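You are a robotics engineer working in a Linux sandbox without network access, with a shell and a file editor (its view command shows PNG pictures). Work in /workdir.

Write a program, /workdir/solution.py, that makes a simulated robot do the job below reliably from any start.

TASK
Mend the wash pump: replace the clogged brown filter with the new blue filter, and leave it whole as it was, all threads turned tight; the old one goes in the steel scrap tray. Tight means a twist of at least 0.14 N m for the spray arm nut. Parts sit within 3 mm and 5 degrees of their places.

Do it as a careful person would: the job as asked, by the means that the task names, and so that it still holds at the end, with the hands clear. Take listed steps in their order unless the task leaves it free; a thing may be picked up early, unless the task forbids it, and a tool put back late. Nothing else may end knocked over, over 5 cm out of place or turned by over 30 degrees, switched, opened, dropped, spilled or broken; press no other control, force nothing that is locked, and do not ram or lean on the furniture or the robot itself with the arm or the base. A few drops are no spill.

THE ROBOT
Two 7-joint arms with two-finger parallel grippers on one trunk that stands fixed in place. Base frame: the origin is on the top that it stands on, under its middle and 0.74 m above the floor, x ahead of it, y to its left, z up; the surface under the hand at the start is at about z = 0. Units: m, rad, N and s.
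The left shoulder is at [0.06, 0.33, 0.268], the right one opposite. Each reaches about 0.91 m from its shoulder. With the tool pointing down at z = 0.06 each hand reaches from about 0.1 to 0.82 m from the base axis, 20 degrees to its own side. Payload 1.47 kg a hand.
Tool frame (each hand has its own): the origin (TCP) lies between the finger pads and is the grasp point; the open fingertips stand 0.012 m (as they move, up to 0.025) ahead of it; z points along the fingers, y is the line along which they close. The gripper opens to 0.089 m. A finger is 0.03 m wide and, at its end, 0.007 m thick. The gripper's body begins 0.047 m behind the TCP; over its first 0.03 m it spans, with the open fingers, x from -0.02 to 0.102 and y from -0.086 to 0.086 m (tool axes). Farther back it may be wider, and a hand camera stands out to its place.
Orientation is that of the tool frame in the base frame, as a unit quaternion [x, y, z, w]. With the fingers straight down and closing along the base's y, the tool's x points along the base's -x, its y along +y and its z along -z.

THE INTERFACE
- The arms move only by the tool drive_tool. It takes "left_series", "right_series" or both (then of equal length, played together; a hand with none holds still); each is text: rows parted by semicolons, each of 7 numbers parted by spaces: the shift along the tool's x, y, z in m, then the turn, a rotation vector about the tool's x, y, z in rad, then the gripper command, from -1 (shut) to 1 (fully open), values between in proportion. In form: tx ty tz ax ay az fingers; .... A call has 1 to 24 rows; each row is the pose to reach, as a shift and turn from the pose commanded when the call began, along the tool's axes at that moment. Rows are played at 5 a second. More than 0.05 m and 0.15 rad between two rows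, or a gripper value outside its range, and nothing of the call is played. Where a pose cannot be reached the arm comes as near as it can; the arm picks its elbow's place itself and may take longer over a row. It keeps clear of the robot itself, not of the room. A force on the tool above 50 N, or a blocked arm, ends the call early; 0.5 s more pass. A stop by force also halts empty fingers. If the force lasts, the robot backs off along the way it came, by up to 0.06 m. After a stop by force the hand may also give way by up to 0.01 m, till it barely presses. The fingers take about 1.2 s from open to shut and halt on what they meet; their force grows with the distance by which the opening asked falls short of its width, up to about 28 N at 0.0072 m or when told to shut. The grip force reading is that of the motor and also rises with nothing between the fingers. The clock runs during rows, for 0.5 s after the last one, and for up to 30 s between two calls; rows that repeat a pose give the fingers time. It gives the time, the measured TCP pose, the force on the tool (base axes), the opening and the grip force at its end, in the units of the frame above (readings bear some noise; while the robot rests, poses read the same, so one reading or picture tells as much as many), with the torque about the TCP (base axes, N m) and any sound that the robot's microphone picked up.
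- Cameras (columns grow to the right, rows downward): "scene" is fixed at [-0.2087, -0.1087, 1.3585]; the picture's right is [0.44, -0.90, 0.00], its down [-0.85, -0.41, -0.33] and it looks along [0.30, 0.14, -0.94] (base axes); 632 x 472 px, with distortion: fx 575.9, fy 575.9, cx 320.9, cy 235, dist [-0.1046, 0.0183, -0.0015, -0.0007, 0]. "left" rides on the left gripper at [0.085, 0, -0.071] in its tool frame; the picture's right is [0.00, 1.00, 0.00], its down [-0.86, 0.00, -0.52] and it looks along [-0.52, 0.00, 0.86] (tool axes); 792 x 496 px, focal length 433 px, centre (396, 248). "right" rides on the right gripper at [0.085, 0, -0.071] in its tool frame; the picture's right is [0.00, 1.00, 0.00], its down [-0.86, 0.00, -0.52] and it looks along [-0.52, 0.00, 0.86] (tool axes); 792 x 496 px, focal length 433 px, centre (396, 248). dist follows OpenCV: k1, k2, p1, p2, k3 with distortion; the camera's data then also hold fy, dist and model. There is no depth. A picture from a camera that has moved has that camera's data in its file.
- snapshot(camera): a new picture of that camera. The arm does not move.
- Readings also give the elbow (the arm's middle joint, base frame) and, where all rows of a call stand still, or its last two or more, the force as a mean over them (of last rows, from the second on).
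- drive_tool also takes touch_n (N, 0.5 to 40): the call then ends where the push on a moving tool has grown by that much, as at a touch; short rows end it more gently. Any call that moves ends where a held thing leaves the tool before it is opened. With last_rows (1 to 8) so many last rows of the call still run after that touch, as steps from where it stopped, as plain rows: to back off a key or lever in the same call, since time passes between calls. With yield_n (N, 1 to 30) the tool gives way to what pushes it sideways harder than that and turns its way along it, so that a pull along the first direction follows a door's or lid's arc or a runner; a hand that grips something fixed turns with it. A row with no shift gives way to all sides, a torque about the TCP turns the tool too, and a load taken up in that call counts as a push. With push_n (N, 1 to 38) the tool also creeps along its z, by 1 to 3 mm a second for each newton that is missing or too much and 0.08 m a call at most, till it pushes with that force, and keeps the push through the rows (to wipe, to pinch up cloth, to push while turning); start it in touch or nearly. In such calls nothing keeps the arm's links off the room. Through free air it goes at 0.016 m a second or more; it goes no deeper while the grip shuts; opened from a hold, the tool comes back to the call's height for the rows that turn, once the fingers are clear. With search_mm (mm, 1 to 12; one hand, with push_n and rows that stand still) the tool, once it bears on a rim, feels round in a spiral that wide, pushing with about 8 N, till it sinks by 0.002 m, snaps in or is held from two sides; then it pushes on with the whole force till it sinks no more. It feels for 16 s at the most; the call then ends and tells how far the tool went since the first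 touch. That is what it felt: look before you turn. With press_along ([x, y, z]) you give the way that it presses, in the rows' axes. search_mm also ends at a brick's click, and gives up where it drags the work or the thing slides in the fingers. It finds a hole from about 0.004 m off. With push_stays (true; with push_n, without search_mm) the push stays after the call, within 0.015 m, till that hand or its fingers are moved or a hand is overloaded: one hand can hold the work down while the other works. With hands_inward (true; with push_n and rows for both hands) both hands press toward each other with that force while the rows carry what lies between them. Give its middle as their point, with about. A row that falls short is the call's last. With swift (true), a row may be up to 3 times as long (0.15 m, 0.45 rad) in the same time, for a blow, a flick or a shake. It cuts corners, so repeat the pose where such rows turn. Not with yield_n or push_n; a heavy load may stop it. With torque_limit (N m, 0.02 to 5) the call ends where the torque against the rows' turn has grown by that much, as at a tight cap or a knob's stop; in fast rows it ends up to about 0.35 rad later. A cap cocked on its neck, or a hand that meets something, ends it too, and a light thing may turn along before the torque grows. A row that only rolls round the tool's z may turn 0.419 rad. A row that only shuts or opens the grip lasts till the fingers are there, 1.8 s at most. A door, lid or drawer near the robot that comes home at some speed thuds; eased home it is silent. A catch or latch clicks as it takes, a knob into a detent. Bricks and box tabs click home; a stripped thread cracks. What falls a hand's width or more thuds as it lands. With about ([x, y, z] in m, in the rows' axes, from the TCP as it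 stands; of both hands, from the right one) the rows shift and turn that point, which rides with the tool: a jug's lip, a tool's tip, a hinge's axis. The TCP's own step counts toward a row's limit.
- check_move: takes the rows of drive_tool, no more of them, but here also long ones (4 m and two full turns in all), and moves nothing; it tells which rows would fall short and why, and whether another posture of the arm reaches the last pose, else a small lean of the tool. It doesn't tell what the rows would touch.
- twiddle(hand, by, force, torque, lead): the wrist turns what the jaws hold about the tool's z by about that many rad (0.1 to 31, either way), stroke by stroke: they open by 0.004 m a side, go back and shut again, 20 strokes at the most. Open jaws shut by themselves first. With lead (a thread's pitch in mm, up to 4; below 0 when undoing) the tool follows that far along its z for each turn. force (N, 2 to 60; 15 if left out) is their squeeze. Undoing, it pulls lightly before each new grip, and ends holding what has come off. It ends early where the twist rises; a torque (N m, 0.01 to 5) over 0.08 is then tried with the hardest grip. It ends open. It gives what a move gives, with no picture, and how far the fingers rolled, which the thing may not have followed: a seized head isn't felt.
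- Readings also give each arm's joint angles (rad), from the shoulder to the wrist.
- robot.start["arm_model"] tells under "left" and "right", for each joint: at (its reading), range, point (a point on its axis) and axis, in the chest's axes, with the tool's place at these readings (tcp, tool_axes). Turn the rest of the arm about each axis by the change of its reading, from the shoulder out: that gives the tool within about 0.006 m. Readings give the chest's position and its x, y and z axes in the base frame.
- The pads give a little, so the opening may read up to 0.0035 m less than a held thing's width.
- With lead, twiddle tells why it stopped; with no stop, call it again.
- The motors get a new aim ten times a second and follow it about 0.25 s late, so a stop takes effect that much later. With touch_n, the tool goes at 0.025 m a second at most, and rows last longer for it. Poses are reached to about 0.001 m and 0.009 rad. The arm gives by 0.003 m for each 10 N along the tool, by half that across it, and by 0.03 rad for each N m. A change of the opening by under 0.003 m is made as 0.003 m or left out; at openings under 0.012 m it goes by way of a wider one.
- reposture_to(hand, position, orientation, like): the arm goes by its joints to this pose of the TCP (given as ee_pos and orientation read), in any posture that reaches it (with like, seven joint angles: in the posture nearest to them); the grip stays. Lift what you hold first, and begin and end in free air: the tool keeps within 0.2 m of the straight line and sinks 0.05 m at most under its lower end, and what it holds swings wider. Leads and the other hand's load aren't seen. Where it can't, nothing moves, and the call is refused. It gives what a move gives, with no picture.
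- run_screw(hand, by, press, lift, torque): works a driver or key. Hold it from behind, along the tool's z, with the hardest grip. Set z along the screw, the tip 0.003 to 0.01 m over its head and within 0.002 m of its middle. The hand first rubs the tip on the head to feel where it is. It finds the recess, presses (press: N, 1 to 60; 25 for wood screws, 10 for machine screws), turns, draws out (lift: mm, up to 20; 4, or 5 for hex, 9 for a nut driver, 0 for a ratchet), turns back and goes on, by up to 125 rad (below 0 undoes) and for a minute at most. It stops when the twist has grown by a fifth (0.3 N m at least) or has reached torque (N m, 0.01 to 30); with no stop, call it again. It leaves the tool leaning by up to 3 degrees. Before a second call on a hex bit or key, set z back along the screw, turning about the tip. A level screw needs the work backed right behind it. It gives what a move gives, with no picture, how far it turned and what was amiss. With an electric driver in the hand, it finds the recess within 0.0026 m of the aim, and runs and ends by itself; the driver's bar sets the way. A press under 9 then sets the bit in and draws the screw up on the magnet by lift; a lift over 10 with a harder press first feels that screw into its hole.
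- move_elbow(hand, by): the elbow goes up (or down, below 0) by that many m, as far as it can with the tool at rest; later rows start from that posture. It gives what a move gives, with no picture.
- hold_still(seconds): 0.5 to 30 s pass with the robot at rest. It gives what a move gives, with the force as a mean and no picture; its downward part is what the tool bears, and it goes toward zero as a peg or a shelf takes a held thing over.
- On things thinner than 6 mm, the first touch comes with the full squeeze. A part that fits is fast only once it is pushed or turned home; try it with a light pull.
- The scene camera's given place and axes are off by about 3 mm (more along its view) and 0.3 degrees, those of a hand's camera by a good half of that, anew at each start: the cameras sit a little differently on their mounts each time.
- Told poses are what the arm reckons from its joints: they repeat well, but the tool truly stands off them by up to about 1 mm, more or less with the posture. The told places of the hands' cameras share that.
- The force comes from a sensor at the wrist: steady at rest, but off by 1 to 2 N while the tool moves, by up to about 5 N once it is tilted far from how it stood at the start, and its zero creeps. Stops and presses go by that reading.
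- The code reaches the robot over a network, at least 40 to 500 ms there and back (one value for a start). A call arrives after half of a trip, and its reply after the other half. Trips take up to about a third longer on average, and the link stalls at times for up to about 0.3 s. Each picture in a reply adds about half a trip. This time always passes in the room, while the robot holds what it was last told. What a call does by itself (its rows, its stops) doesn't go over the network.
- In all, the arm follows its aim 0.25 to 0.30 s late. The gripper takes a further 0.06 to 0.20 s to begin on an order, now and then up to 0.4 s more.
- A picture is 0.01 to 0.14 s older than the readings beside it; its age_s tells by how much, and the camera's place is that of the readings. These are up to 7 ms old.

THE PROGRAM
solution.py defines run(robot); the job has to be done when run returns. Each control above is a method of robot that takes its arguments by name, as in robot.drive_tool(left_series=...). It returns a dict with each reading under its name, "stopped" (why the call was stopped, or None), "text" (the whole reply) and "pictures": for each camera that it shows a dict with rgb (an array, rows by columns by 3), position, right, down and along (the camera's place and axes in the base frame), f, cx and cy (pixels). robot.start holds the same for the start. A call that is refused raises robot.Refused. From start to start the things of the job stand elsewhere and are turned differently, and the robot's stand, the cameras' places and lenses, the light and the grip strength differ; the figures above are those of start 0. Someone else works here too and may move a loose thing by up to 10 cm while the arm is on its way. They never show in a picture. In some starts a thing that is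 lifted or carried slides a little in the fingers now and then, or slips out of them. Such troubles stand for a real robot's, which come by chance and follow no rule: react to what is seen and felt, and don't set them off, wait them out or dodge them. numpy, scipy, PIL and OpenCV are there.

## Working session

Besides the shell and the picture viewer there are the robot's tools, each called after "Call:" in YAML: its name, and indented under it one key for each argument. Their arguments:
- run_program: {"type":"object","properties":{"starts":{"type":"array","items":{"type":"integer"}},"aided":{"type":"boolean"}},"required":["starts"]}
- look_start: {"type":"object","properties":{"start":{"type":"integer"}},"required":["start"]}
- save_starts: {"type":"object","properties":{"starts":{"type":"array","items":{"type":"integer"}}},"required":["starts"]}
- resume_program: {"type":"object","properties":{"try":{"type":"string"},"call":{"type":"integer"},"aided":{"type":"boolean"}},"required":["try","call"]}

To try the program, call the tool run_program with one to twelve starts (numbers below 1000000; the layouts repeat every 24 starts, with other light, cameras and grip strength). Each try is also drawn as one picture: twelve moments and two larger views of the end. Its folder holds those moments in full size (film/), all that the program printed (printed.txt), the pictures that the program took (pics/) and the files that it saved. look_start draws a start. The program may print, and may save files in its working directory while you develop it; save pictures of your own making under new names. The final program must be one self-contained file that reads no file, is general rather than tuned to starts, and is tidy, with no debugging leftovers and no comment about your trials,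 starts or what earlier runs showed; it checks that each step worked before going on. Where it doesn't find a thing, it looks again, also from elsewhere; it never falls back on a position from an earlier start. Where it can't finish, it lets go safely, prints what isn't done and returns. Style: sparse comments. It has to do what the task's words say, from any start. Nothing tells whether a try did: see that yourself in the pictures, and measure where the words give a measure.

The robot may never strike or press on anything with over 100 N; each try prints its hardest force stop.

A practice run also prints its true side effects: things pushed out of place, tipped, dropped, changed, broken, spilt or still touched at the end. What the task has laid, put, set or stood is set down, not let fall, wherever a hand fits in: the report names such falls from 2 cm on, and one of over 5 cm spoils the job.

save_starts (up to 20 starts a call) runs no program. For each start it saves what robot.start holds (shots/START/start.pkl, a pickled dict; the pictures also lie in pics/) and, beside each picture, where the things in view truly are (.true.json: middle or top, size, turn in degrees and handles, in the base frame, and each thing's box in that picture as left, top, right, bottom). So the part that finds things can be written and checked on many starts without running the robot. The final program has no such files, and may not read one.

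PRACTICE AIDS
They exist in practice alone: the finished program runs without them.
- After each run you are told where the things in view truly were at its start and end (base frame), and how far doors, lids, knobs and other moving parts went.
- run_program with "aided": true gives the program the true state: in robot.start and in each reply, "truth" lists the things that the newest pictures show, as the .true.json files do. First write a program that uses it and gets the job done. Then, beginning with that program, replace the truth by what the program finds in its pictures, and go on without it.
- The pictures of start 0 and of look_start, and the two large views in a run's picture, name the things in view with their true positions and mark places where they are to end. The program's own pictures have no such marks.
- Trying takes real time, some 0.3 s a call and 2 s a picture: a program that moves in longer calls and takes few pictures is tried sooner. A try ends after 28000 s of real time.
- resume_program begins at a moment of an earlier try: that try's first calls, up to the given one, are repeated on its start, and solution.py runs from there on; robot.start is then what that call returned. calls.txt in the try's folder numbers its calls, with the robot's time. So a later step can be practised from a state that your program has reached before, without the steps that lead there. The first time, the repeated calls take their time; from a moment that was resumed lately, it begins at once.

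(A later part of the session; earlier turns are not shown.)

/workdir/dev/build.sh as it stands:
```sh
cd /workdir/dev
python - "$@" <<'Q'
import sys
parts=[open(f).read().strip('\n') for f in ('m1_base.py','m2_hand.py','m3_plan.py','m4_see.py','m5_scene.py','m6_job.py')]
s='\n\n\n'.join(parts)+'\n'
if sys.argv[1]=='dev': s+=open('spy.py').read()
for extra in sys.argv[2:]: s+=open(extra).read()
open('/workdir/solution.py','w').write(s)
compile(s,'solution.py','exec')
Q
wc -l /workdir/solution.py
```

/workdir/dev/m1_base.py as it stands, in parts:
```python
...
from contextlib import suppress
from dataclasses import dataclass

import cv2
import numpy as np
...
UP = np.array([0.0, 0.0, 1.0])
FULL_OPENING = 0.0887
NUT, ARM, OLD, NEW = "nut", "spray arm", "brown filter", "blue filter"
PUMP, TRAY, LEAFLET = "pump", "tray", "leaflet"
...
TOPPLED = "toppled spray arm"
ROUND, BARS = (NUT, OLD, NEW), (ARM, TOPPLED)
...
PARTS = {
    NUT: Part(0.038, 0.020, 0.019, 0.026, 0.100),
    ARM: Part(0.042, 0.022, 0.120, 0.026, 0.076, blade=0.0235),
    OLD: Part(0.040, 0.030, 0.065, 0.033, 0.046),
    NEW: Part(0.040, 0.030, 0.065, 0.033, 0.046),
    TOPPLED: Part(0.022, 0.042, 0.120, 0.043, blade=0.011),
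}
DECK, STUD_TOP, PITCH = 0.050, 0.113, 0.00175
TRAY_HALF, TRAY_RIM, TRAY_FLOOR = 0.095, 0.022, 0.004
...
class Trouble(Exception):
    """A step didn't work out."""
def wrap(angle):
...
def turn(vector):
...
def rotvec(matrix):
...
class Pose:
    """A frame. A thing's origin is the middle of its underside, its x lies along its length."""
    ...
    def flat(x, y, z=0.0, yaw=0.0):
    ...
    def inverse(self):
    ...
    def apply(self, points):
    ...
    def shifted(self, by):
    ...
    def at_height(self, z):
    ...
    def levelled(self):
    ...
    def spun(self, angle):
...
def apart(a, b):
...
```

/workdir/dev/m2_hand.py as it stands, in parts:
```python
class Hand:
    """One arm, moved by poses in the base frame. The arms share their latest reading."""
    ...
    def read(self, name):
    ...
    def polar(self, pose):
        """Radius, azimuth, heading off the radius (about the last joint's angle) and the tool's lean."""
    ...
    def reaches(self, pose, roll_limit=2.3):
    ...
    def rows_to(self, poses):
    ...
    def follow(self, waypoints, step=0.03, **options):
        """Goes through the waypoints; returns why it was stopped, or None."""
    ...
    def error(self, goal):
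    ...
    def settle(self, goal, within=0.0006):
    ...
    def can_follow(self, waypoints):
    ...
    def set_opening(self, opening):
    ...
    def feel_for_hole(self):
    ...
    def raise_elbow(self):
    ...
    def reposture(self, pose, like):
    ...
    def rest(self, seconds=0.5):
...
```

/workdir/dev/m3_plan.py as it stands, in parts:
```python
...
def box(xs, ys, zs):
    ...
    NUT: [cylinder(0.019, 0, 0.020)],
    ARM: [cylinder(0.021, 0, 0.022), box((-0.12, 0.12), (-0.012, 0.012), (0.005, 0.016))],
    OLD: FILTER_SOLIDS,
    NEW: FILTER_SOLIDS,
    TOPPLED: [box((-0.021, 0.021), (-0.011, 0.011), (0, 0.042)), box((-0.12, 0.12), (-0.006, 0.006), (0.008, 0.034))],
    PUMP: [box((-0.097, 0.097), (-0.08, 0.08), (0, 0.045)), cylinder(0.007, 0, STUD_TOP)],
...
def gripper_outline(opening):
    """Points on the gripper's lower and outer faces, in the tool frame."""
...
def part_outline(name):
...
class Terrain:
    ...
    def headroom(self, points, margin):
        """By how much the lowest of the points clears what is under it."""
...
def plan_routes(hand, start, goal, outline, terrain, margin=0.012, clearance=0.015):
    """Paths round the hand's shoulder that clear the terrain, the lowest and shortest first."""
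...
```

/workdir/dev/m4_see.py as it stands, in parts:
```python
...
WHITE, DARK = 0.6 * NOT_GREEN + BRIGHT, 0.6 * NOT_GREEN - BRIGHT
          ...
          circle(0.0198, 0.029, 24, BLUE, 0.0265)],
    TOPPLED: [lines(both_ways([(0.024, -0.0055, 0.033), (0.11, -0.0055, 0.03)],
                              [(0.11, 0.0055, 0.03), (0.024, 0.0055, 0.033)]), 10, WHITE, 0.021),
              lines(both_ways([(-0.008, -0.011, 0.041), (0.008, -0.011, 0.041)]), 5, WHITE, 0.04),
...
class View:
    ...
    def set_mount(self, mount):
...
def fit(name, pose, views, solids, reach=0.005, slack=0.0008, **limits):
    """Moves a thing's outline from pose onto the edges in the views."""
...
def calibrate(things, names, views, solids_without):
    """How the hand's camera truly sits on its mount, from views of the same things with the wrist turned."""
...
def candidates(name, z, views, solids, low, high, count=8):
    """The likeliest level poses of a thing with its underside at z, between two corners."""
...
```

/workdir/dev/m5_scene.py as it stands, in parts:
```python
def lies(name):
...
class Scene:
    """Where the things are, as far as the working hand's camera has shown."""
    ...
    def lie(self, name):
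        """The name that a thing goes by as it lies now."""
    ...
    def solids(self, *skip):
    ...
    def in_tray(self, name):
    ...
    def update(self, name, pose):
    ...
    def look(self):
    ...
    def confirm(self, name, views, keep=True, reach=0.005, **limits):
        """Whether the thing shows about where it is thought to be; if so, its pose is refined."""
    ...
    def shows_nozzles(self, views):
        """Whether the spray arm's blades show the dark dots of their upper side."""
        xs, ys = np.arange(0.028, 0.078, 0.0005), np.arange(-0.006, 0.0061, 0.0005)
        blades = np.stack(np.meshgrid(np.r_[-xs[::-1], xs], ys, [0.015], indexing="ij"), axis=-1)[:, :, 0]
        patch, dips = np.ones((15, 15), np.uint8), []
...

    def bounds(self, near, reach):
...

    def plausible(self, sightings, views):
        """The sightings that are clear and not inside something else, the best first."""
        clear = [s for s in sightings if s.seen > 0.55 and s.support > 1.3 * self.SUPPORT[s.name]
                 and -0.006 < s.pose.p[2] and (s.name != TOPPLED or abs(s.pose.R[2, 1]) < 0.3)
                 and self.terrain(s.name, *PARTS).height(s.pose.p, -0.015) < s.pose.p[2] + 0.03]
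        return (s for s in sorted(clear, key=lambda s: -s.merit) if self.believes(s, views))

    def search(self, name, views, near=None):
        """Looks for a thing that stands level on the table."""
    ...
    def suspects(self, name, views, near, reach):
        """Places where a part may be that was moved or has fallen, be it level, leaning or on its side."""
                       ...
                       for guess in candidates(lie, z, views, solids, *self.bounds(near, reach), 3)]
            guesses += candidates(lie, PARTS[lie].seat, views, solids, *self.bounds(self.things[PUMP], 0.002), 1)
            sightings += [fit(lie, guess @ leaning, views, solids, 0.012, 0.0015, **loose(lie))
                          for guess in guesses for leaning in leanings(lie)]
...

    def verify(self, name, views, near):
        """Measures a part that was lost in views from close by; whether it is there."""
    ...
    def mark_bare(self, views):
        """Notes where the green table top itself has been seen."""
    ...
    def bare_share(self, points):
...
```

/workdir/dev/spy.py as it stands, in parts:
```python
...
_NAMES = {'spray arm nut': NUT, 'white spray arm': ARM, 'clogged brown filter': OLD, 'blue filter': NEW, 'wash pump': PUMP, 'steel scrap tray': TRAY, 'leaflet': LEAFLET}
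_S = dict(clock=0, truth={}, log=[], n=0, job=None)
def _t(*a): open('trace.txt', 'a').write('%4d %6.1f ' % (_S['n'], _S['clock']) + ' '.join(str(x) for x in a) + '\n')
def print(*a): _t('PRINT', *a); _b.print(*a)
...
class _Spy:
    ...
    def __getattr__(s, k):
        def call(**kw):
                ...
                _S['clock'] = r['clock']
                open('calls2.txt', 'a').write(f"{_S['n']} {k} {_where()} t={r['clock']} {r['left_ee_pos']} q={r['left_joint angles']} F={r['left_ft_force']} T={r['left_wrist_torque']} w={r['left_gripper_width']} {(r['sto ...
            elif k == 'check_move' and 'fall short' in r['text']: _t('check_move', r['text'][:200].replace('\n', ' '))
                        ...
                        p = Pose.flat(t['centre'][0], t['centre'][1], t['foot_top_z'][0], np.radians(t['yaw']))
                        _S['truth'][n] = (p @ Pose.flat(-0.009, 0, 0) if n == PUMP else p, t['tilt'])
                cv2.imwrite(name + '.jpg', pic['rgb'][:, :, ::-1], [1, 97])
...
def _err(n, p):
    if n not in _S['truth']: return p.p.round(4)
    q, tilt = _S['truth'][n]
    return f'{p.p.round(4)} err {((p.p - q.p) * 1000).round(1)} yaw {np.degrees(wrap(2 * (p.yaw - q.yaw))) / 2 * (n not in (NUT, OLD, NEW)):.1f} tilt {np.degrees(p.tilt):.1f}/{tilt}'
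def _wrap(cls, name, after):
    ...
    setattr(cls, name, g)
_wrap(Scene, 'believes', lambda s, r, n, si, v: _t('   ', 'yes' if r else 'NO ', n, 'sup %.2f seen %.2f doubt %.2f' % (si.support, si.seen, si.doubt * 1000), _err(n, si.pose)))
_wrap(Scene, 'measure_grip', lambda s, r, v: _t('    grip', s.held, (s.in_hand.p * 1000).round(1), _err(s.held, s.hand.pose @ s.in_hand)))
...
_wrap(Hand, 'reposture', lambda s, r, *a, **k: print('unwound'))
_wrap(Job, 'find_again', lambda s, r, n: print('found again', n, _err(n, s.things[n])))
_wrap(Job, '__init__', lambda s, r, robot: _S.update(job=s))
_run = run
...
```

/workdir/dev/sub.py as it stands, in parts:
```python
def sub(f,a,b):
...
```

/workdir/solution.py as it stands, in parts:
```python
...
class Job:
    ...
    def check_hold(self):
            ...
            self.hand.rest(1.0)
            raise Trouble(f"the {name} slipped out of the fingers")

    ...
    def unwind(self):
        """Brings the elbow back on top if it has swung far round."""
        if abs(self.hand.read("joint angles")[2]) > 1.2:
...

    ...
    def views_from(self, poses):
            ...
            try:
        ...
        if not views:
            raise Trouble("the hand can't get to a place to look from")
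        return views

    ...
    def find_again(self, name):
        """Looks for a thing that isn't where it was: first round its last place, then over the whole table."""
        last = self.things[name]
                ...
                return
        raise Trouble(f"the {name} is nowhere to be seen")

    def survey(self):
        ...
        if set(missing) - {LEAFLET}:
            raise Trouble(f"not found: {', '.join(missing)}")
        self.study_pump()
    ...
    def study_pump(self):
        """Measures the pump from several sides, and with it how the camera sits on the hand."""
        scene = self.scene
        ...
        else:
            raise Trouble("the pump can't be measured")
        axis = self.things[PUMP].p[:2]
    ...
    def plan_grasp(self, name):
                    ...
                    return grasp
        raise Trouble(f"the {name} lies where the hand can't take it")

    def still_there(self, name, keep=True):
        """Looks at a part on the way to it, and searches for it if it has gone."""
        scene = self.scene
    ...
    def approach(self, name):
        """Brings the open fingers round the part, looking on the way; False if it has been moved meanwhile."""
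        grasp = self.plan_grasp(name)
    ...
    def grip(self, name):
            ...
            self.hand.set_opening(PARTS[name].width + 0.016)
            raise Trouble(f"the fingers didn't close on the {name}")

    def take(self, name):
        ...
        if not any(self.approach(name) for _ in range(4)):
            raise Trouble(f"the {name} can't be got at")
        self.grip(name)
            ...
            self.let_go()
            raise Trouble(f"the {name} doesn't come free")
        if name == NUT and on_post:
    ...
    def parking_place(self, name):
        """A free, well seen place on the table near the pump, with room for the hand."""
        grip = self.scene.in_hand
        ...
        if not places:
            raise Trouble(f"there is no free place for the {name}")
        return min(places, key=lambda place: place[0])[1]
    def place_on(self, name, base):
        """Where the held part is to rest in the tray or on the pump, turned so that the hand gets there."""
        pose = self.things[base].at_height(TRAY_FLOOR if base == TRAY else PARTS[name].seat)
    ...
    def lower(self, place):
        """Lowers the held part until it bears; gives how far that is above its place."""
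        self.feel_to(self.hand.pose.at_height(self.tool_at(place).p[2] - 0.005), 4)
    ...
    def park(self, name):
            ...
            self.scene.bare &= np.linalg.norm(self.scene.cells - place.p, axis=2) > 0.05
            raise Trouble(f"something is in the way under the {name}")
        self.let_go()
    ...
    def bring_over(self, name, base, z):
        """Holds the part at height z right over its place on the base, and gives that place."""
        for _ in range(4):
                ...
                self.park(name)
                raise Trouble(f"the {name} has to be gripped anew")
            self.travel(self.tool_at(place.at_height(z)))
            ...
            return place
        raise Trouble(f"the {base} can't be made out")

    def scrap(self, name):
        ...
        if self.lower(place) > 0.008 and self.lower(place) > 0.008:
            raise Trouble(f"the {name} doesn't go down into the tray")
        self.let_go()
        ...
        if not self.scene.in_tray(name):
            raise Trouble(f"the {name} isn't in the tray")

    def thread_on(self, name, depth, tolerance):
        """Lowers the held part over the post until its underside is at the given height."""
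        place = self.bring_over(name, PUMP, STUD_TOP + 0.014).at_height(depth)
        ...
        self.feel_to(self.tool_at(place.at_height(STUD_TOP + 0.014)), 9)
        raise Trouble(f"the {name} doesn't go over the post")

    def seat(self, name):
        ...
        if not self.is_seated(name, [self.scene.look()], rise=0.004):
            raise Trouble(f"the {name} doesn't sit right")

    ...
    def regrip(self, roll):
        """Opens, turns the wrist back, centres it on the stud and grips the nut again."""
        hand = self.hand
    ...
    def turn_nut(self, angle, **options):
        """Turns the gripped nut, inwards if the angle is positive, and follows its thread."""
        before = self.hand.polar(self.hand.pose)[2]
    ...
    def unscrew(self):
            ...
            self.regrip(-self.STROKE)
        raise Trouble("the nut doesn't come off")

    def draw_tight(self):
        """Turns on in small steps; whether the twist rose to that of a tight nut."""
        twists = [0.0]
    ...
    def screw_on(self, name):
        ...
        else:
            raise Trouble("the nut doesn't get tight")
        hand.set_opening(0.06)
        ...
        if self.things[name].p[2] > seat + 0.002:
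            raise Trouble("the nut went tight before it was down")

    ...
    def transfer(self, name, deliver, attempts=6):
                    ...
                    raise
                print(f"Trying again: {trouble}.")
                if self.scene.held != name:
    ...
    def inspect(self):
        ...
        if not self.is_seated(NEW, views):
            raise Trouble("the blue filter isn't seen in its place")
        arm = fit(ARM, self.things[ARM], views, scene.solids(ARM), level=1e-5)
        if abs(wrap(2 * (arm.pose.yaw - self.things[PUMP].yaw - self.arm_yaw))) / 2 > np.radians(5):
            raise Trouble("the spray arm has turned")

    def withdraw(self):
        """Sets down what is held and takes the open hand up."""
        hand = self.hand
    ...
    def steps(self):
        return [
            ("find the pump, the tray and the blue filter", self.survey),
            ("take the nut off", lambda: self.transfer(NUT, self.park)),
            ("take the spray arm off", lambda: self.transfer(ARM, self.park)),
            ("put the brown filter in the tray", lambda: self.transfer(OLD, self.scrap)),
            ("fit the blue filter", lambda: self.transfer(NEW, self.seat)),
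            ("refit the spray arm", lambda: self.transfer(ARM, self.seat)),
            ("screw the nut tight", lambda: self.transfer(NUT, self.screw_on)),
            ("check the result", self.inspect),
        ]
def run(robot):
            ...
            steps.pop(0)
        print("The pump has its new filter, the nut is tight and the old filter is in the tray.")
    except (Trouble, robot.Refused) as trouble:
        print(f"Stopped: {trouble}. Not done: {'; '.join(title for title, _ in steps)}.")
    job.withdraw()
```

View /workdir/pics/m.png

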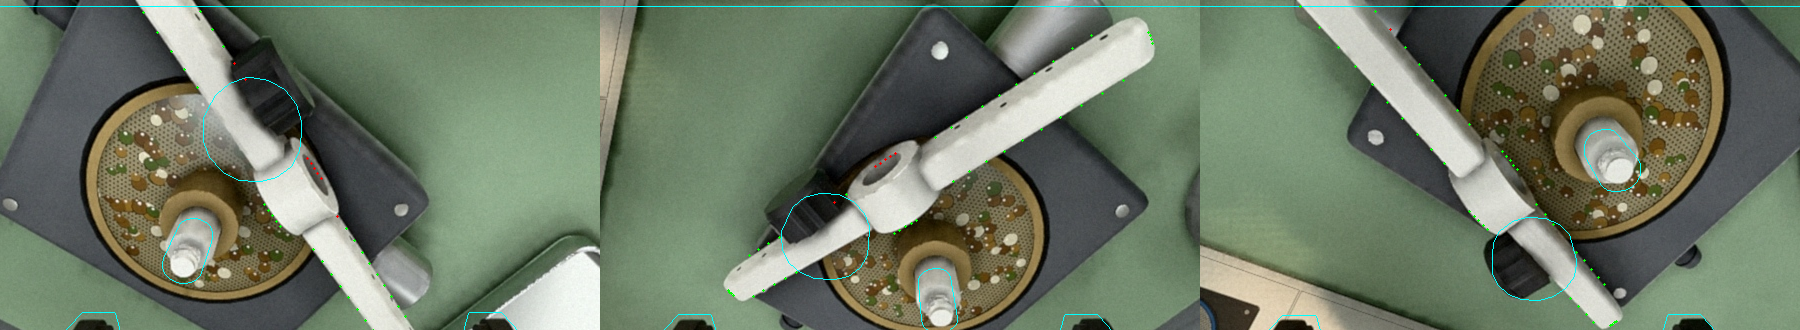

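```bash
cd /workdir/dev; cat > ed2.py <<'Q'
from sub import sub
sub('m1_base.py','0.043, blade=0.011)','0.043, blade=0.015)')
sub('m3_plan.py','(-0.012, 0.012), (0.005, 0.016))','(-0.012, 0.012), (0.004, 0.018))')
sub('m3_plan.py','box((-0.12, 0.12), (-0.006, 0.006), (0.008, 0.034))','box((-0.12, 0.12), (-0.008, 0.008), (0.008, 0.034))')
sub('m4_see.py','''[(0.024, -0.0055, 0.033), (0.11, -0.0055, 0.03)],
                              [(0.11, 0.0055, 0.03), (0.024, 0.0055, 0.033)]), 10, WHITE, 0.021)''','''[(0.024, -0.0075, 0.032), (0.11, -0.0075, 0.0295)],
                              [(0.11, 0.0075, 0.0295), (0.024, 0.0075, 0.032)]), 10, WHITE, 0.022)''')
sub('m5_scene.py','ys, [0.015], indexing','ys, [0.018], indexing')
sub('m5_scene.py','''    def plausible(self, sightings, views):
        """The sightings that are clear and not inside something else, the best first."""
        clear = [s for s in sightings if s.seen > 0.55 and s.support > 1.3 * self.SUPPORT[s.name]
                 and -0.006 < s.pose.p[2] and (s.name != TOPPLED or abs(s.pose.R[2, 1]) < 0.3)
                 and self.terrain(s.name, *PARTS).height(s.pose.p, -0.015) < s.pose.p[2] + 0.03]
''','''    def possible(self, name, pose):
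        """Whether a thing can rest like this, without being inside something else."""
        if name == TOPPLED and abs(pose.R[2, 1]) > 0.3:
            return False
        if name == NUT and apart(pose, self.things[PUMP]) < 0.032:
            return pose.p[2] > PARTS[NUT].seat - 0.006
        return pose.p[2] > max(self.terrain(name, *PARTS).height(pose.p, -0.015) - 0.03, -0.006)

    def plausible(self, sightings, views):
        """The sightings that are clear and possible, the best first."""
        clear = [s for s in sightings
                 if s.seen > 0.55 and s.support > 1.3 * self.SUPPORT[s.name] and self.possible(s.name, s.pose)]
''')
Q
python ed2.py
cat > m6_job.py <<'Q'
@dataclass(frozen=True)
class Grasp:
    tool: Pose       # in the part's frame
    width: float
    opening: float
    by_hub: bool
    upright: bool


class Job:
    STROKE = 2.1     # the wrist turns this far to either side of the radius
    TIGHT = 0.24     # N m, well over what is asked and under what turns the pump on the table
    AT_REST = Pose.tool([0.34, -0.39, 0.33], 1.1)

    def __init__(self, robot):
        self.robot = robot
        reading = dict(robot.start)
        self.hand, self.helper = Hand(robot, "left", reading), Hand(robot, "right", reading)
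        self.scene = Scene(robot, self.hand, [self.hand.shoulder, self.helper.shoulder])
        self.things = self.scene.things
        self.arm_yaw = 0.0
        self.gripped_width = 0.0

    # Moving about

    def azimuth(self, pose):
        return self.hand.polar(pose)[1]

    def out_at(self, azimuth, radius, z, roll=0.0, lean=0.0):
        offset = [radius * np.cos(azimuth), radius * np.sin(azimuth), z]
        return Pose.tool(self.hand.shoulder * [1, 1, 0] + offset, azimuth + roll, lean)

    def over(self, pose, z, roll=0.0):
        return Pose.tool(pose.at_height(z).p, self.azimuth(pose) + roll)

    def check_hold(self):
        name = self.scene.held
        if name and self.hand.width < self.gripped_width - 0.005:
            self.things[name] = self.hand.pose @ self.scene.in_hand
            self.scene.held = None
            self.hand.rest(1.0)
            raise Trouble(f"the {name} slipped out of the fingers")

    def move(self, waypoints, within=0.0006, hand=None):
        hand = hand or self.hand
        stopped = hand.follow(waypoints)
        if not stopped:
            hand.settle(waypoints[-1], within)
        self.check_hold()
        if stopped:
            raise Trouble(f"the {hand.side} hand was stopped on its way: {stopped}")

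    def feel_to(self, goal, force):
        touched = self.hand.feel_to(goal, force)
        self.check_hold()
        return touched

    def travel(self, goal, hand=None):
        hand = hand or self.hand
        outline = gripper_outline(max(hand.width, hand.opening))
        if hand is self.hand and self.scene.held:
            outline = np.vstack([outline, self.scene.in_hand.apply(part_outline(self.scene.held))])
        routes = plan_routes(hand, hand.pose, goal, outline, self.scene.terrain())
        route = next((route for route in routes[:5] if hand.can_follow(route)), None)
        if route is None:
            raise Trouble(f"there is no clear way for the {hand.side} hand")
        self.move(route, 0.002, hand)

    def rise_to(self, z):
        if self.hand.pose.p[2] < z:
            self.move([self.hand.pose.at_height(z)], within=0.01)

    def unwind(self):
        """Brings the elbow back on top if it has swung far round."""
        if abs(self.hand.read("joint angles")[2]) > 1.2:
            azimuth = self.azimuth(self.hand.pose)
            goal = self.out_at(azimuth, 0.46, 0.37)
            self.travel(goal)
            self.hand.reposture(goal, like=[-azimuth, 0, 0, 1.7, 0, 1.4, 0])

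    # Finding things

    def views_from(self, poses):
        views = []
        for pose in poses:
            try:
                self.travel(pose)
            except Trouble:
                continue
            views.append(self.scene.look())
        if not views:
            raise Trouble("the hand can't get to a place to look from")
        return views

    def sweep(self, wide):
        stops = (((-1.0, 0.5), (-0.6, 0.54), (-0.1, 0.5), (0.5, 0.46), (1.3, 0.36)) if wide
                 else ((1.0, 0.32), (0.3, 0.38), (-0.45, 0.38), (-1.1, 0.46)))
        return self.views_from([self.out_at(azimuth, radius, 0.36, lean=-0.35) for azimuth, radius in stops])

    def examine(self, name, near):
        radius, azimuth, *_ = self.hand.polar(near)
        views = self.views_from([self.out_at(azimuth, np.clip(radius, 0.21, 0.62), max(near.p[2], 0.01) + 0.2, roll)
                                 for roll in (1.6, 0, -1.6)])
        return self.scene.verify(name, views, near)

    def locate(self, name, views, near=None):
        scene = self.scene
        if name not in PARTS:
            return scene.search(name, views, near)
        if scene.on_post(name) and not scene.confirm(PUMP, views, keep=False):
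            scene.search(PUMP, views, near)
        return any(self.examine(name, suspect.pose) for suspect in scene.suspects(name, views, near, 0.18))

    def find_again(self, name):
        """Looks for a thing that isn't where it was: first round its last place, then over the whole table."""
        last = self.things[self.scene.lie(name)]
        radius, azimuth, *_ = self.hand.polar(last)
        self.rise_to(0.2)
        if not self.scene.held:
            self.hand.opening = FULL_OPENING
        views = self.views_from([self.out_at(azimuth + side * 0.06 / radius, np.clip(radius + 0.02, 0.26, 0.55), 0.33,
                                             side * 0.5, lean=-0.25) for side in (-1, 1)])
        if self.locate(name, views, last):
            return
        for wide in (False, True):
            views += self.sweep(wide)
            if self.locate(name, views):
                return
        raise Trouble(f"the {name} is nowhere to be seen")

    def survey(self):
        self.helper.follow([self.helper.pose.at_height(0.38), Pose.tool([0.36, -0.2, 0.38], 2.2), self.AT_REST])
        self.rise_to(0.36)
        views, missing = [], [LEAFLET, PUMP, TRAY, NEW]
        for wide in (False, True):
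            if missing:
                views += self.sweep(wide)
                missing = [name for name in missing if not self.scene.search(name, views)]
        if set(missing) - {LEAFLET}:
            raise Trouble(f"not found: {', '.join(missing)}")
        self.study_pump()
        for view in views:
            view.set_mount(self.scene.mount)
        self.scene.mark_bare(views)

    def study_pump(self):
        """Measures the pump from several sides, and with it how the camera sits on the hand."""
        scene = self.scene
        for name in (OLD, ARM, NUT):
            self.things[name] = self.things[PUMP].at_height(PARTS[name].seat)
        for _ in range(3):
            views = self.views_from([self.over(self.things[PUMP], z, roll)
                                     for z, roll in ((0.26, 0), (0.2, 1.9), (0.2, 0), (0.2, -1.9))])
            scene.calibrate(views)
            if all(scene.confirm(PUMP, [view], keep=False) for view in views) and scene.confirm(PUMP, views):
                break
            self.find_again(PUMP)
        else:
            raise Trouble("the pump can't be measured")
        guess, = candidates(ARM, PARTS[ARM].seat, views, scene.solids(ARM), *scene.bounds(self.things[PUMP], 0.0005), 1)
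        scene.update(ARM, fit(ARM, guess.moved_over(self.things[PUMP]), views, scene.solids(ARM), level=1e-5).pose)
        self.arm_yaw = self.things[ARM].yaw - self.things[PUMP].yaw

    # Taking a part

    def plan_grasp(self, name):
        """By the hub, upright and along the radius, or as near to that as the surroundings allow."""
        part, pose = PARTS[name], self.things[name]
        radial = wrap(self.azimuth(pose) - pose.yaw)
        headings = (sorted((0.0, np.pi), key=lambda heading: abs(wrap(heading - radial))) if name in BARS
                    else [radial + roll for roll in (0, 0.5, -0.5, 1, -1, 1.5, -1.5, 2, -2)])
        offsets = (0, 0.05, -0.05, 0.08, -0.08, 0.105, -0.105) if name in BARS else (0,)
        leans = (0, 0.1, -0.1, 0.2, -0.2, 0.3, -0.3, 0.4, -0.4, 0.5, -0.5)
        terrain = self.scene.terrain(name, *((PUMP, *PARTS) if self.scene.on_post(name) else ()))
        for (play, margin), offset, lean, heading in product(((0.016, 0.005), (0.008, 0.001)), offsets, leans, headings):
            width = part.blade if offset else part.width
            grasp = Pose.tool([offset, 0, part.grip + 0.012 * abs(lean)], heading, lean)
            tool = pose @ grasp
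            if self.hand.reaches(tool) and terrain.headroom(tool.apply(gripper_outline(width + play)), margin) > 0:
                return Grasp(grasp, width, width + play, by_hub=not offset, upright=not lean)
        raise Trouble(f"the {name} lies where the hand can't take it")

    def still_there(self, name, keep=True):
        """Looks at a part on the way to it, and searches for it if it has gone."""
        scene = self.scene
        views = [scene.look()]
        if scene.on_post(name):
            if name == NUT:
                name = PUMP
            elif keep:
                scene.confirm(PUMP, views)
        if scene.confirm(name, views, keep):
            return True
        self.find_again(name)
        return False

    def approach(self, name, grasp):
        """Brings the open fingers round the part, looking on the way; False if it has been moved meanwhile."""
        self.hand.opening = FULL_OPENING
        self.travel(self.things[name] @ grasp.tool.shifted(0.09 * UP))
        if not self.still_there(name):
            return False
        self.hand.opening = grasp.opening
        self.move([self.things[name] @ grasp.tool.shifted(0.045 * UP)])
        if not self.still_there(name):
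            return False
        tool = self.things[name] @ grasp.tool
        self.hand.settle(self.things[name] @ grasp.tool.shifted(0.045 * UP))
        if self.feel_to(tool, 4) and self.hand.error(tool)[0] > 0.004:
            self.find_again(name)
            return False
        return self.still_there(name, keep=False)

    def grip(self, name, width):
        opening = self.hand.opening
        self.hand.set_opening(0)
        self.gripped_width = self.hand.width
        if abs(self.gripped_width - width) > 0.004:
            self.hand.set_opening(opening)
            raise Trouble(f"the fingers didn't close on the {name}")

    def hold(self, name):
        """Notes that the part now rides with the hand, in the middle between the fingers."""
        in_hand = self.hand.pose.inverse() @ self.things[name]
        self.scene.held, self.scene.in_hand = name, in_hand.shifted([0, -in_hand.p[1], 0])

    def take(self, name):
        """Grips a part as it lies and lifts it; gives the grasp."""
        scene, hand = self.scene, self.hand
        self.unwind()
        for _ in range(4):
            name = scene.lie(name)
            grasp = self.plan_grasp(name)
            if self.approach(name, grasp):
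                break
        else:
            raise Trouble(f"the {name} can't be got at")
        self.grip(name, grasp.width)
        on_post = scene.on_post(name)
        if name == NUT and on_post:
            self.unscrew()
        self.hold(name)
        rise = STUD_TOP + 0.015 - self.things[name].p[2] if on_post else 0.03
        if self.feel_to(hand.pose.shifted(rise * UP), 9):
            self.let_go()
            raise Trouble(f"the {name} doesn't come free")
        if name == NUT and on_post:
            hand.raise_elbow()
        scene.look()
        return grasp

    def fetch(self, name):
        """Takes a part by its hub and right way up. One that lies awkwardly is laid on a free place first."""
        for _ in range(5):
            grasp = self.take(name)
            if grasp.by_hub and (name != ARM or self.scene.arm_upright):
                return
            if grasp.by_hub and grasp.upright:
                self.turn_over()
            self.lay_down()
            self.find_again(name)
        raise Trouble(f"the {name} can't be gripped properly")

    # Turning the spray arm over

    def meeting_place(self):
        """Where the spray arm's middle can be held out to the helper, and the helper's pose at its tip."""
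        terrain, outline = self.scene.terrain(), gripper_outline(0.05)
        for z in np.arange(0.18, 0.4, 0.02):
            place = self.out_at(-0.18, 0.225, z)
            middle = Pose.flat(*place.p, self.helper.polar(place)[1])
            tip = middle @ Pose.tool([-0.11, 0, 0], 0, lean=-np.pi / 2)
            points = [tip.spun(roll).apply(outline - back * UP) for roll in (-1.6, 0, 1.6) for back in (0, 0.1)]
            if terrain.headroom(np.vstack([*points, middle.apply(part_outline(ARM)) - 0.03 * UP]), 0.02) > 0.02:
                return middle, tip
        raise Trouble("there is no room to turn the spray arm over")

    def turn_over(self):
        """The helper takes the held spray arm by a tip, rolls it until its nozzles are up and gives it back."""
        scene, helper, part = self.scene, self.helper, PARTS[self.scene.held]
        if scene.in_hand.R[0, 0] < 0:
            scene.in_hand = scene.in_hand.spun(np.pi)
        middle, tip = self.meeting_place()
        place = middle.shifted(-part.height / 2 * UP)
        self.travel(self.tool_at(place))
        scene.look()
        self.move([self.tool_at(place)])
        before = tip @ Pose.flat(0, 0, -0.06)
        across = 0.0 if scene.held == TOPPLED else -np.pi / 2
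        try:
            helper.opening = 0.05
            self.travel(before, helper)
            self.move([before.spun(across), tip.spun(across)], 0.001, helper)
            helper.set_opening(0)
            if abs(helper.width - PARTS[TOPPLED].blade) > 0.005:
                raise Trouble("the right hand didn't get hold of the spray arm")
            self.let_go()
            self.roll_upright(middle, tip)
            self.take_back()
        finally:
            helper.set_opening(0.05)
            helper.follow([helper.pose @ Pose.flat(0, 0, -0.06), before])
            self.travel(self.AT_REST, helper)

    def roll_upright(self, middle, tip):
        scene = self.scene
        for roll in (-np.pi / 2, np.pi / 2):
            self.move([tip, tip.spun(roll)] if roll > 0 else [tip.spun(roll)], 0.001, self.helper)
            scene.update(ARM, middle.shifted(-PARTS[ARM].height / 2 * UP))
            views = [scene.look()]
            if not scene.confirm(ARM, views, reach=0.01, rise=0.006, tilt=0.06):
                raise Trouble("the spray arm isn't seen in the right hand")
            scene.arm_upright = scene.shows_nozzles(views)
            if scene.arm_upright:
                return

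    def take_back(self):
        part = PARTS[ARM]
        tool = self.things[ARM] @ Pose.tool(part.grip * UP, 0)
        self.hand.opening = part.width + 0.024
        self.move([tool.shifted(0.045 * UP)], within=0.001)
        self.feel_to(tool, 4)
        self.grip(ARM, part.width)
        self.hold(ARM)

    # Setting a part down

    def parking_place(self, name):
        """A free, well seen place on the table near the pump, with room for the hand."""
        tool = self.scene.in_hand.inverse()
        footprint = part_outline(name)
        outline = np.vstack([tool.apply(gripper_outline(PARTS[name].width + 0.025)) + UP * 0.003, footprint + UP * 0.002])
        cells = self.scene.cells[self.scene.bare]
        offset = cells[:, :2] - self.hand.shoulder[:2]
        radius, azimuth = np.hypot(*offset.T), np.arctan2(offset[:, 1], offset[:, 0])
        distance = np.linalg.norm(cells - self.things[PUMP].p, axis=1)
        terrain, places = self.scene.terrain(), []
        for yaw in np.arange(24) * np.pi / 12:
            spin, roll = Pose.flat(0, 0, 0, yaw), abs(wrap(yaw + tool.yaw - azimuth))
            usable = (radius > 0.24) & (radius < 0.55) & (roll < 1.9) & (offset[:, 0] > 0.05)
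            usable &= np.hypot(*(offset + spin.apply(tool.p)[:2]).T) > 0.22
            points = cells[usable][:, None] + spin.apply(outline)
            crowding = sum(terrain.headroom(points, margin) < 0 for margin in (0.03, 0.045))
            unseen = 1 - self.scene.bare_share(points[:, -len(footprint):])
            cost = (distance + 0.08 * roll + 1.5 * np.maximum(0.3 - radius, 0))[usable] + 0.06 * crowding + 2 * unseen
            cost[(terrain.headroom(points, 0.018) < 0) | (unseen > 0.3)] = np.inf
            if np.isfinite(cost).any():
                places.append((cost.min(), spin.shifted(cells[usable][cost.argmin()])))
        if not places:
            raise Trouble(f"there is no free place for the {name}")
        return min(places, key=lambda place: place[0])[1]

    def place_on(self, name, base):
        """Where the held part is to rest in the tray or on the pump, turned so that the hand gets there."""
        pose = self.things[base].at_height(TRAY_FLOOR if base == TRAY else PARTS[name].seat)
        tool = self.scene.in_hand.inverse()
        radial = self.azimuth(pose) - (pose @ tool).yaw
        yaws = self.arm_yaw + np.array([0, np.pi]) if name == ARM else radial + np.array([0, 0.8, -0.8, 1.6, -1.6])
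        place = next((pose.spun(yaw) for yaw in yaws if self.hand.reaches(pose.spun(yaw) @ tool)), None)
        if place is None or (name == NUT and tool.tilt < np.pi - 0.05):
            raise Trouble(f"the {name} has to be gripped anew")
        return place

    def tool_at(self, place):
        return place @ self.scene.in_hand.inverse()

    def height_of_held(self):
        return (self.hand.pose @ self.scene.in_hand).p[2]

    def lower(self, place):
        """Lowers the held part until it bears; gives how far that is above its place."""
        self.feel_to(self.hand.pose.at_height(self.tool_at(place).p[2] - 0.005), 4)
        return self.height_of_held() - place.p[2]

    def release(self):
        if not self.hand.opening:
            self.hand.set_opening(self.hand.width + 0.018)

    def let_go(self):
        self.things[self.scene.held] = (self.hand.pose @ self.scene.in_hand).levelled()
        self.scene.held = None
        self.release()
        self.move([self.hand.pose.shifted(0.08 * UP)], within=0.005)

    def lay_down(self):
        name = self.scene.held
        place = self.parking_place(name)
        self.travel(self.tool_at(place).shifted(0.025 * UP))
        self.scene.look()
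        self.move([self.tool_at(place).shifted(0.025 * UP)], within=0.002)
        if self.lower(place) > 0.008 and self.lower(place) > 0.008:
            self.scene.bare &= np.linalg.norm(self.scene.cells - place.p, axis=2) > 0.05
            raise Trouble(f"something is in the way under the {name}")
        self.let_go()
        self.things[name] = self.things[name].at_height(0.0)

    def park(self, name):
        self.lay_down()
        if not self.scene.confirm(name, [self.scene.look()]):
            self.find_again(name)

    def bring_over(self, name, base, z):
        """Holds the part at height z right over its place on the base, and gives that place."""
        for _ in range(4):
            self.travel(self.tool_at(self.place_on(name, base).at_height(z)))
            if self.scene.confirm(base, [self.scene.look()]):
                place = self.place_on(name, base)
                self.move([self.tool_at(place.at_height(z))], within=0.0004)
                return place
            self.find_again(base)
        raise Trouble(f"the {base} can't be made out")

    def scrap(self, name):
        place = self.bring_over(name, TRAY, TRAY_RIM + 0.02)
        if self.lower(place) > 0.008 and self.lower(place) > 0.008:
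            raise Trouble(f"the {name} doesn't go down into the tray")
        self.let_go()
        if not self.scene.confirm(name, [self.scene.look()], rise=0.003):
            self.find_again(name)
        if not self.scene.in_tray(name):
            raise Trouble(f"the {name} isn't in the tray")

    def thread_on(self, name, depth, tolerance):
        """Lowers the held part over the post until its underside is at the given height."""
        place = self.bring_over(name, PUMP, STUD_TOP + 0.014).at_height(depth)
        for attempt in range(4):
            if self.lower(place) < tolerance:
                return
            self.scene.look()
            if self.height_of_held() - depth < tolerance:
                return
            if attempt % 2:
                self.hand.feel_for_hole()
                self.check_hold()
        self.feel_to(self.tool_at(place.at_height(STUD_TOP + 0.014)), 9)
        raise Trouble(f"the {name} doesn't go over the post")

    def seat(self, name):
        self.thread_on(name, PARTS[name].seat, 0.003)
        self.let_go()
        if not self.is_seated(name, [self.scene.look()], rise=0.004):
            raise Trouble(f"the {name} doesn't sit right")

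    def is_seated(self, name, views, **limits):
        if not (self.scene.confirm(PUMP, views) and self.scene.confirm(name, views, **limits)):
            return False
        place = self.things[PUMP].inverse() @ self.things[name]
        askew = abs(wrap(2 * (place.yaw - self.arm_yaw))) / 2 if name == ARM else 0.0
        return np.hypot(*place.p[:2]) < 0.0028 and abs(place.p[2] - PARTS[name].seat) < 0.003 and askew < 0.06

    # The nut

    def regrip(self, roll):
        """Opens, turns the wrist back, centres it on the stud and grips the nut again."""
        hand = self.hand
        hand.set_opening(0.052)
        hand.roll(hand.polar(hand.pose)[2] - roll)
        self.scene.confirm(PUMP, [self.scene.look()])
        hand.settle(self.over(self.things[PUMP], self.things[NUT].p[2] + PARTS[NUT].grip, roll))
        self.grip(NUT, PARTS[NUT].width)

    def turn_nut(self, angle, **options):
        """Turns the gripped nut, inwards if the angle is positive, and follows its thread."""
        before = self.hand.polar(self.hand.pose)[2]
        stopped = self.hand.roll(angle, angle / (2 * np.pi) * PITCH, **options)
        turned = before - self.hand.polar(self.hand.pose)[2]
        height = self.things[NUT].p[2] - turned / (2 * np.pi) * PITCH
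        self.things[NUT] = self.things[NUT].at_height(np.clip(height, PARTS[NUT].seat, STUD_TOP))
        return stopped

    def unscrew(self):
        hand = self.hand
        for _ in range(20):
            self.turn_nut(hand.polar(hand.pose)[2] - self.STROKE)
            if not hand.feel_to(hand.pose.shifted(0.004 * UP), 4, 0.002):
                self.things[NUT] = self.things[PUMP].at_height(hand.pose.p[2] - PARTS[NUT].grip)
                return
            self.regrip(-self.STROKE)
        raise Trouble("the nut doesn't come off")

    def draw_tight(self):
        """Turns on in small steps; whether the twist rose to that of a tight nut."""
        twists = [0.0]
        for _ in range(12):
            self.hand.roll(0.04)
            twists.append(self.hand.read("wrist_torque")[2])
            if np.mean(twists[-2:]) > self.TIGHT:
                return True
        return False

    def screw_on(self, name):
        hand, seat = self.hand, PARTS[name].seat
        self.thread_on(name, STUD_TOP - 0.003, 0.002)
        self.things[name], self.scene.held = self.things[PUMP].at_height(STUD_TOP - 0.003), None
        for _ in range(20):
            if self.turn_nut(hand.polar(hand.pose)[2] + self.STROKE, torque_limit=0.15) and self.draw_tight():
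                break
            self.regrip(self.STROKE)
        else:
            raise Trouble("the nut doesn't get tight")
        hand.set_opening(0.06)
        self.move([hand.pose.shifted(0.08 * UP)], within=0.005)
        if self.things[name].p[2] > seat + 0.002:
            raise Trouble("the nut went tight before it was down")

    # The job

    def transfer(self, name, deliver, attempts=7):
        for attempt in range(attempts):
            try:
                if attempt:
                    if self.scene.held:
                        self.lay_down()
                    self.release()
                    self.find_again(name)
                self.fetch(name)
                return deliver(name)
            except Trouble as trouble:
                if attempt == attempts - 1:
                    raise
                print(f"Trying again: {trouble}.")

    def inspect(self):
        scene = self.scene
        views = self.views_from([self.over(self.things[TRAY], 0.2)])
        if not (scene.confirm(OLD, views, rise=0.003) and scene.in_tray(OLD)):
            self.find_again(TRAY)
            self.find_again(OLD)
            if not scene.in_tray(OLD):
                self.transfer(OLD, self.scrap)
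        views = self.views_from([self.over(self.things[PUMP], 0.23, roll) for roll in (-0.6, 0.6)])
        self.things[NEW] = self.things[PUMP].at_height(PARTS[NEW].seat)
        if not self.is_seated(NEW, views):
            raise Trouble("the blue filter isn't seen in its place")
        arm = fit(ARM, self.things[ARM], views, scene.solids(ARM), level=1e-5)
        if abs(wrap(2 * (arm.pose.yaw - self.things[PUMP].yaw - self.arm_yaw))) / 2 > np.radians(5):
            raise Trouble("the spray arm has turned")

    def withdraw(self):
        """Sets down what is held and takes the open hand up."""
        hand = self.hand
        with suppress(Trouble, self.robot.Refused):
            if self.scene.held:
                self.lay_down()
        with suppress(Trouble, self.robot.Refused):
            if self.scene.held:
                hand.feel_to(hand.pose.at_height(0.02), 4)
            self.release()
            hand.follow([hand.pose.at_height(max(hand.pose.p[2], 0.3))])

    def steps(self):
        return [
            ("find the pump, the tray and the blue filter", self.survey),
            ("take the nut off", lambda: self.transfer(NUT, self.park)),
            ("take the spray arm off", lambda: self.transfer(ARM, self.park)),
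            ("put the brown filter in the tray", lambda: self.transfer(OLD, self.scrap)),
            ("fit the blue filter", lambda: self.transfer(NEW, self.seat)),
            ("refit the spray arm", lambda: self.transfer(ARM, self.seat)),
            ("screw the nut tight", lambda: self.transfer(NUT, self.screw_on)),
            ("check the result", self.inspect),
        ]


def run(robot):
    job = Job(robot)
    steps = job.steps()
    try:
        while steps:
            steps[0][1]()
            steps.pop(0)
        print("The pump has its new filter, the nut is tight and the old filter is in the tray.")
    except (Trouble, robot.Refused) as trouble:
        print(f"Stopped: {trouble}. Not done: {'; '.join(title for title, _ in steps)}.")
    job.withdraw()
Q
cat > ed3.py <<'Q'
from sub import sub
sub('m6_job.py','''        guess, = candidates(ARM, PARTS[ARM].seat, views, scene.solids(ARM), *scene.bounds(self.things[PUMP], 0.0005), 1)
        scene.update(ARM, fit(ARM, guess.moved_over(self.things[PUMP]), views, scene.solids(ARM), level=1e-5).pose)
''','''        scene.update(ARM, fit(ARM, scene.guess_on_post(ARM, views), views, scene.solids(ARM), level=1e-5).pose)
''')
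sub('m5_scene.py','''            guesses += candidates(lie, PARTS[lie].seat, views, solids, *self.bounds(self.things[PUMP], 0.002), 1)
''','''            if PARTS[lie].seat:
                guesses.append(self.guess_on_post(lie, views))
''')
sub('m5_scene.py','''    def possible(self''','''    def guess_on_post(self, name, views):
        axis = self.things[PUMP].p[:2]
        return candidates(name, PARTS[name].seat, views, self.solids(*lies(name)), axis, axis + 0.001, 1)[0]

    def possible(self''')
sub('m1_base.py','from dataclasses import dataclass\n','from dataclasses import dataclass\nfrom itertools import product\n')
sub('spy.py',"lambda s, r, n, si, v: _t('   ', 'yes' if r else 'NO ', n, 'sup %.2f seen %.2f doubt %.2f' % (si.support, si.seen, si.doubt * 1000), _err(n, si.pose)))","lambda s, r, si, v: _S.get('quiet') or _t('   ', 'yes' if r else 'NO ', si.name, 'sup %.2f seen %.2f doubt %.2f' % (si.support, si.seen, si.doubt * 1000), _err(si.name, si.pose)))")
sub('spy.py',"""    if n not in _S['truth']: return p.p.round(4)
    q, tilt = _S['truth'][n]
""","""    m = ARM if n == TOPPLED else n
    if m not in _S['truth']: return p.p.round(4)
    q, tilt = _S['truth'][m]
    if tilt > 3 and n in PARTS: q = Pose(_S['centre'][m] - p.R[:, 2] * PARTS[n].height / 2, q.R)
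""")
sub('spy.py',"_S['truth'][n] = (","_S['centre'][n] = np.array(t['centre']); _S['truth'][n] = (")
sub('spy.py',"truth={}, log","truth={}, centre={}, log")
sub('spy.py',"print('found again', n, _err(n, s.things[n])))","print('found again', s.scene.lie(n), _err(s.scene.lie(n), s.things[s.scene.lie(n)]), 'up' if s.scene.arm_upright else 'DOWN'))")
sub('spy.py',"_wrap(Job, '__init__'","""_sus = Scene.suspects
def _suspects(s, *a):
    _S['quiet'] = True; t0 = _time.time(); r = _sus(s, *a); _S['quiet'] = False
    _t('suspects %.0fs' % (_time.time() - t0), *['\\n          %s %.2f %.1f %s' % (x.name, x.support, x.seen, _err(x.name, x.pose)) for x in r]); return r
Scene.suspects = _suspects
_wrap(Scene, 'shows_nozzles', lambda s, r, v: _t('nozzles', r))
_wrap(Job, 'plan_grasp', lambda s, r, n: _t('grasp', n, r.tool.p, 'tilt %.2f' % (np.pi - r.tool.tilt), r.opening))
_wrap(Job, 'turn_over', lambda s, r: print('turned over'))
_wrap(Job, 'meeting_place', lambda s, r: _t('meet', r[0].p))
_wrap(Job, '__init__'""")
sub('spy.py',"w={r['left_gripper_width']} ","w={r['left_gripper_width']} {'R %s %s %s %s' % (r['right_ee_pos'], r['right_joint angles'], r['right_ft_force'], r['right_gripper_width']) if 'right_series' in kw else ''} ")
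Q
python ed3.py
cat > drop2.py <<'Q'


# ---- development: deliberate drops inside the normal flow ----
_rng = np.random.default_rng()
def _drop(job, goal, lo=0.015, hi=0.15):
    hand, scene = job.hand, job.scene
    outline = np.vstack([gripper_outline(hand.width), scene.in_hand.apply(part_outline(scene.held))])
    route = plan_routes(hand, hand.pose, goal, outline, scene.terrain())[0]
    d = _rng.uniform(lo, hi)
    k = max(int(np.argmin([abs(apart(p, job.things[PUMP]) - d) for p in route])), 1)
    if k > 4: hand.follow(route[:k - 3]); route = route[k - 3:]; k = 3
    poses, last = [], hand.pose
    for w in route[:k + 2]:
        shift, spin = w.p - last.p, rotvec(last.R.T @ w.R)
        n = int(max(1, np.ceil(max(np.linalg.norm(shift) / 0.03, np.linalg.norm(spin) / 0.13))))
        poses += [Pose(last.p + shift * i / n, last.R @ turn(spin * i / n)) for i in range(1, n + 1)]; last = w
    rows = hand.rows_to(poses[:24])
    f = 2 * (hand.width + 0.012) / FULL_OPENING - 1
    text = ";".join(" ".join(f"{v:.5f}" for v in (*row, f if i >= len(rows) - 3 else -1)) for i, row in enumerate(rows))
    hand.reading.update(job.robot.drive_tool(left_series=text))
    hand.rest(1.0)
    hand.set_opening(0)
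    job.check_hold()
def _dropping(job, name, times):
    left = [times]
    def deliver(name):
        if left[0]:
            left[0] -= 1
            base = TRAY if name == OLD else PUMP
            far = apart(job.hand.pose, job.things[PUMP]) > 0.05
            if name == OLD or far: goal = job.tool_at(job.place_on(name, base).at_height(TRAY_RIM + 0.02 if name == OLD else STUD_TOP + 0.014))
            else: goal = job.tool_at(job.parking_place(name)).shifted(0.025 * UP)
            _drop(job, goal, 0.03, 0.25 if name == OLD else 0.15)
        job.scrap(name) if name == OLD else job.park(name)
    job.transfer(name, deliver, attempts=times + 4)
def run(robot):
    np.set_printoptions(suppress=True, precision=4)
    job = Job(_Spy(robot))
    try:
        job.survey()
        for name, times in PLAN: _dropping(job, name, times)
    except Trouble as t:
        print('STOPPED', t)
    job.withdraw()
Q
echo "PLAN = ((NUT, 0), (ARM, 3))" > plan.py; bash build.sh dev drop2.py plan.py; awk 'length>120' m?_*.py
```

```text
1520 /workdir/solution.py
            profile = sum(self.sample(self.image, line + k * tangent[:, None]) for k in (-1.5, 0, 1.5)) @ edge.colour / 3
        step, doubt = solve(misfit, weights, step, spread, max(width / pixel, 1.5) if width > 2 * slack else max(slack / pixel, 1.5))
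        for (play, margin), offset, lean, heading in product(((0.016, 0.005), (0.008, 0.001)), offsets, leans, headings):
        outline = np.vstack([tool.apply(gripper_outline(PARTS[name].width + 0.025)) + UP * 0.003, footprint + UP * 0.002])
```

Call:
run_program:
  starts: [48,49]
  aided: true

```text
start 48: the program ran to its end; ended at 499 s after 314 calls; force stops 0; side effects: none; picture: runs/018_start48/film.png
truly, at the start (base frame, m): blue filter middle [0.314, 0.475, 0.015], turned 3.0 degrees; white spray arm middle [0.17, 0.15, 0.087], turned -90.0 degrees; spray arm nut middle [0.17, 0.15, 0.11], turned -90.0 degrees; clogged brown filter middle [0.17, 0.15, 0.061], turned -90.0 degrees; pump scrap top [0.2, -0.16, 0.004], turned -90.0 degrees; leaflet middle [0.488, 0.162, 0.133], turned -91.0 degrees; wash pump middle [0.17, 0.141, 0.057], turned -90.0 degrees; steel scrap tray middle [0.2, -0.16, 0.011], turned -90.0 degrees
truly, at the end (base frame, m): blue filter middle [0.314, 0.475, 0.015], turned 3.0 degrees; white spray arm middle [0.313, 0.279, 0.011], turned 95.0 degrees; spray arm nut middle [0.301, 0.019, 0.01], turned -79.0 degrees; clogged brown filter middle [0.17, 0.15, 0.061], turned -90.0 degrees; pump scrap top [0.2, -0.16, 0.004], turned -90.0 degrees; leaflet middle [0.488, 0.162, 0.133], turned -91.0 degrees; wash pump middle [0.17, 0.141, 0.057], turned -90.0 degrees; steel scrap tray middle [0.2, -0.16, 0.011], turned -90.0 degrees
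Trying again: the spray arm slipped out of the fingers.
found again spray arm [0.1702 0.1491 0.0759] err [ 0.2 -0.9 -0.1] yaw 0.2 tilt 0.0/0 up
Trying again: the spray arm slipped out of the fingers.
found again spray arm [0.2262 0.1494 0.0538] err [ 0.2 -1.6  1.8] yaw -0.7 tilt 0.0/178 DOWN
found again spray arm [0.227  0.5772 0.    ] err [ 0.  -0.8  0. ] yaw -0.6 tilt 0.0/180 DOWN
Trying again: the right hand fell short of its pose.
found again spray arm [0.2082 0.5869 0.    ] err [ -1.8  -3.1 -21. ] yaw -3.2 tilt 0.0/176 DOWN
Trying again: the right hand fell short of its pose.
Trying again: there is no free place for the spray arm.
Trying again: there is no free place for the spray arm.
STOPPED there is no free place for the spray arm

start 49: the program ran to its end; ended at 504 s after 326 calls; force stops 0; side effects: none; picture: runs/018_start49/film.png
truly, at the start (base frame, m): blue filter middle [0.143, 0.475, 0.015], turned 95.0 degrees; white spray arm middle [0.17, 0.15, 0.087], turned -90.0 degrees; spray arm nut middle [0.17, 0.15, 0.11], turned -90.0 degrees; clogged brown filter middle [0.17, 0.15, 0.061], turned -90.0 degrees; pump scrap top [0.2, -0.16, 0.004], turned -90.0 degrees; leaflet middle [0.475, 0.137, 0.133], turned -90.0 degrees; wash pump middle [0.17, 0.141, 0.057], turned -90.0 degrees; steel scrap tray middle [0.2, -0.16, 0.011], turned -90.0 degrees
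truly, at the end (base frame, m): blue filter middle [0.143, 0.475, 0.015], turned 95.0 degrees; white spray arm middle [0.331, 0.47, 0.011], turned 45.0 degrees; spray arm nut middle [0.29, -0.001, 0.01], turned -83.0 degrees; clogged brown filter middle [0.17, 0.15, 0.061], turned -90.0 degrees; pump scrap top [0.2, -0.16, 0.004], turned -90.0 degrees; leaflet middle [0.475, 0.137, 0.133], turned -90.0 degrees; steel scrap tray middle [0.2, -0.16, 0.011], turned -90.0 degrees
Trying again: the spray arm slipped out of the fingers.
found again spray arm [0.1991 0.1949 0.0521] err [0.1 0.9 2.1] yaw 0.3 tilt 0.0/2 up
found again spray arm [0.3397 0.4194 0.    ] err [-0.3  0.4  0. ] yaw 0.0 tilt 0.0/0 up
Trying again: the spray arm slipped out of the fingers.
found again spray arm [0.2517 0.2819 0.    ] err [-0.3  0.9  0. ] yaw 0.2 tilt 0.0/0 up
found again spray arm [0.341  0.4602 0.    ] err [-1.   1.2  0. ] yaw 0.1 tilt 0.0/0 up
Trying again: the spray arm slipped out of the fingers.
found again spray arm [0.2289 0.2319 0.0515] err [-1.1  0.9 -0.5] yaw -0.1 tilt 0.0/0 up
```

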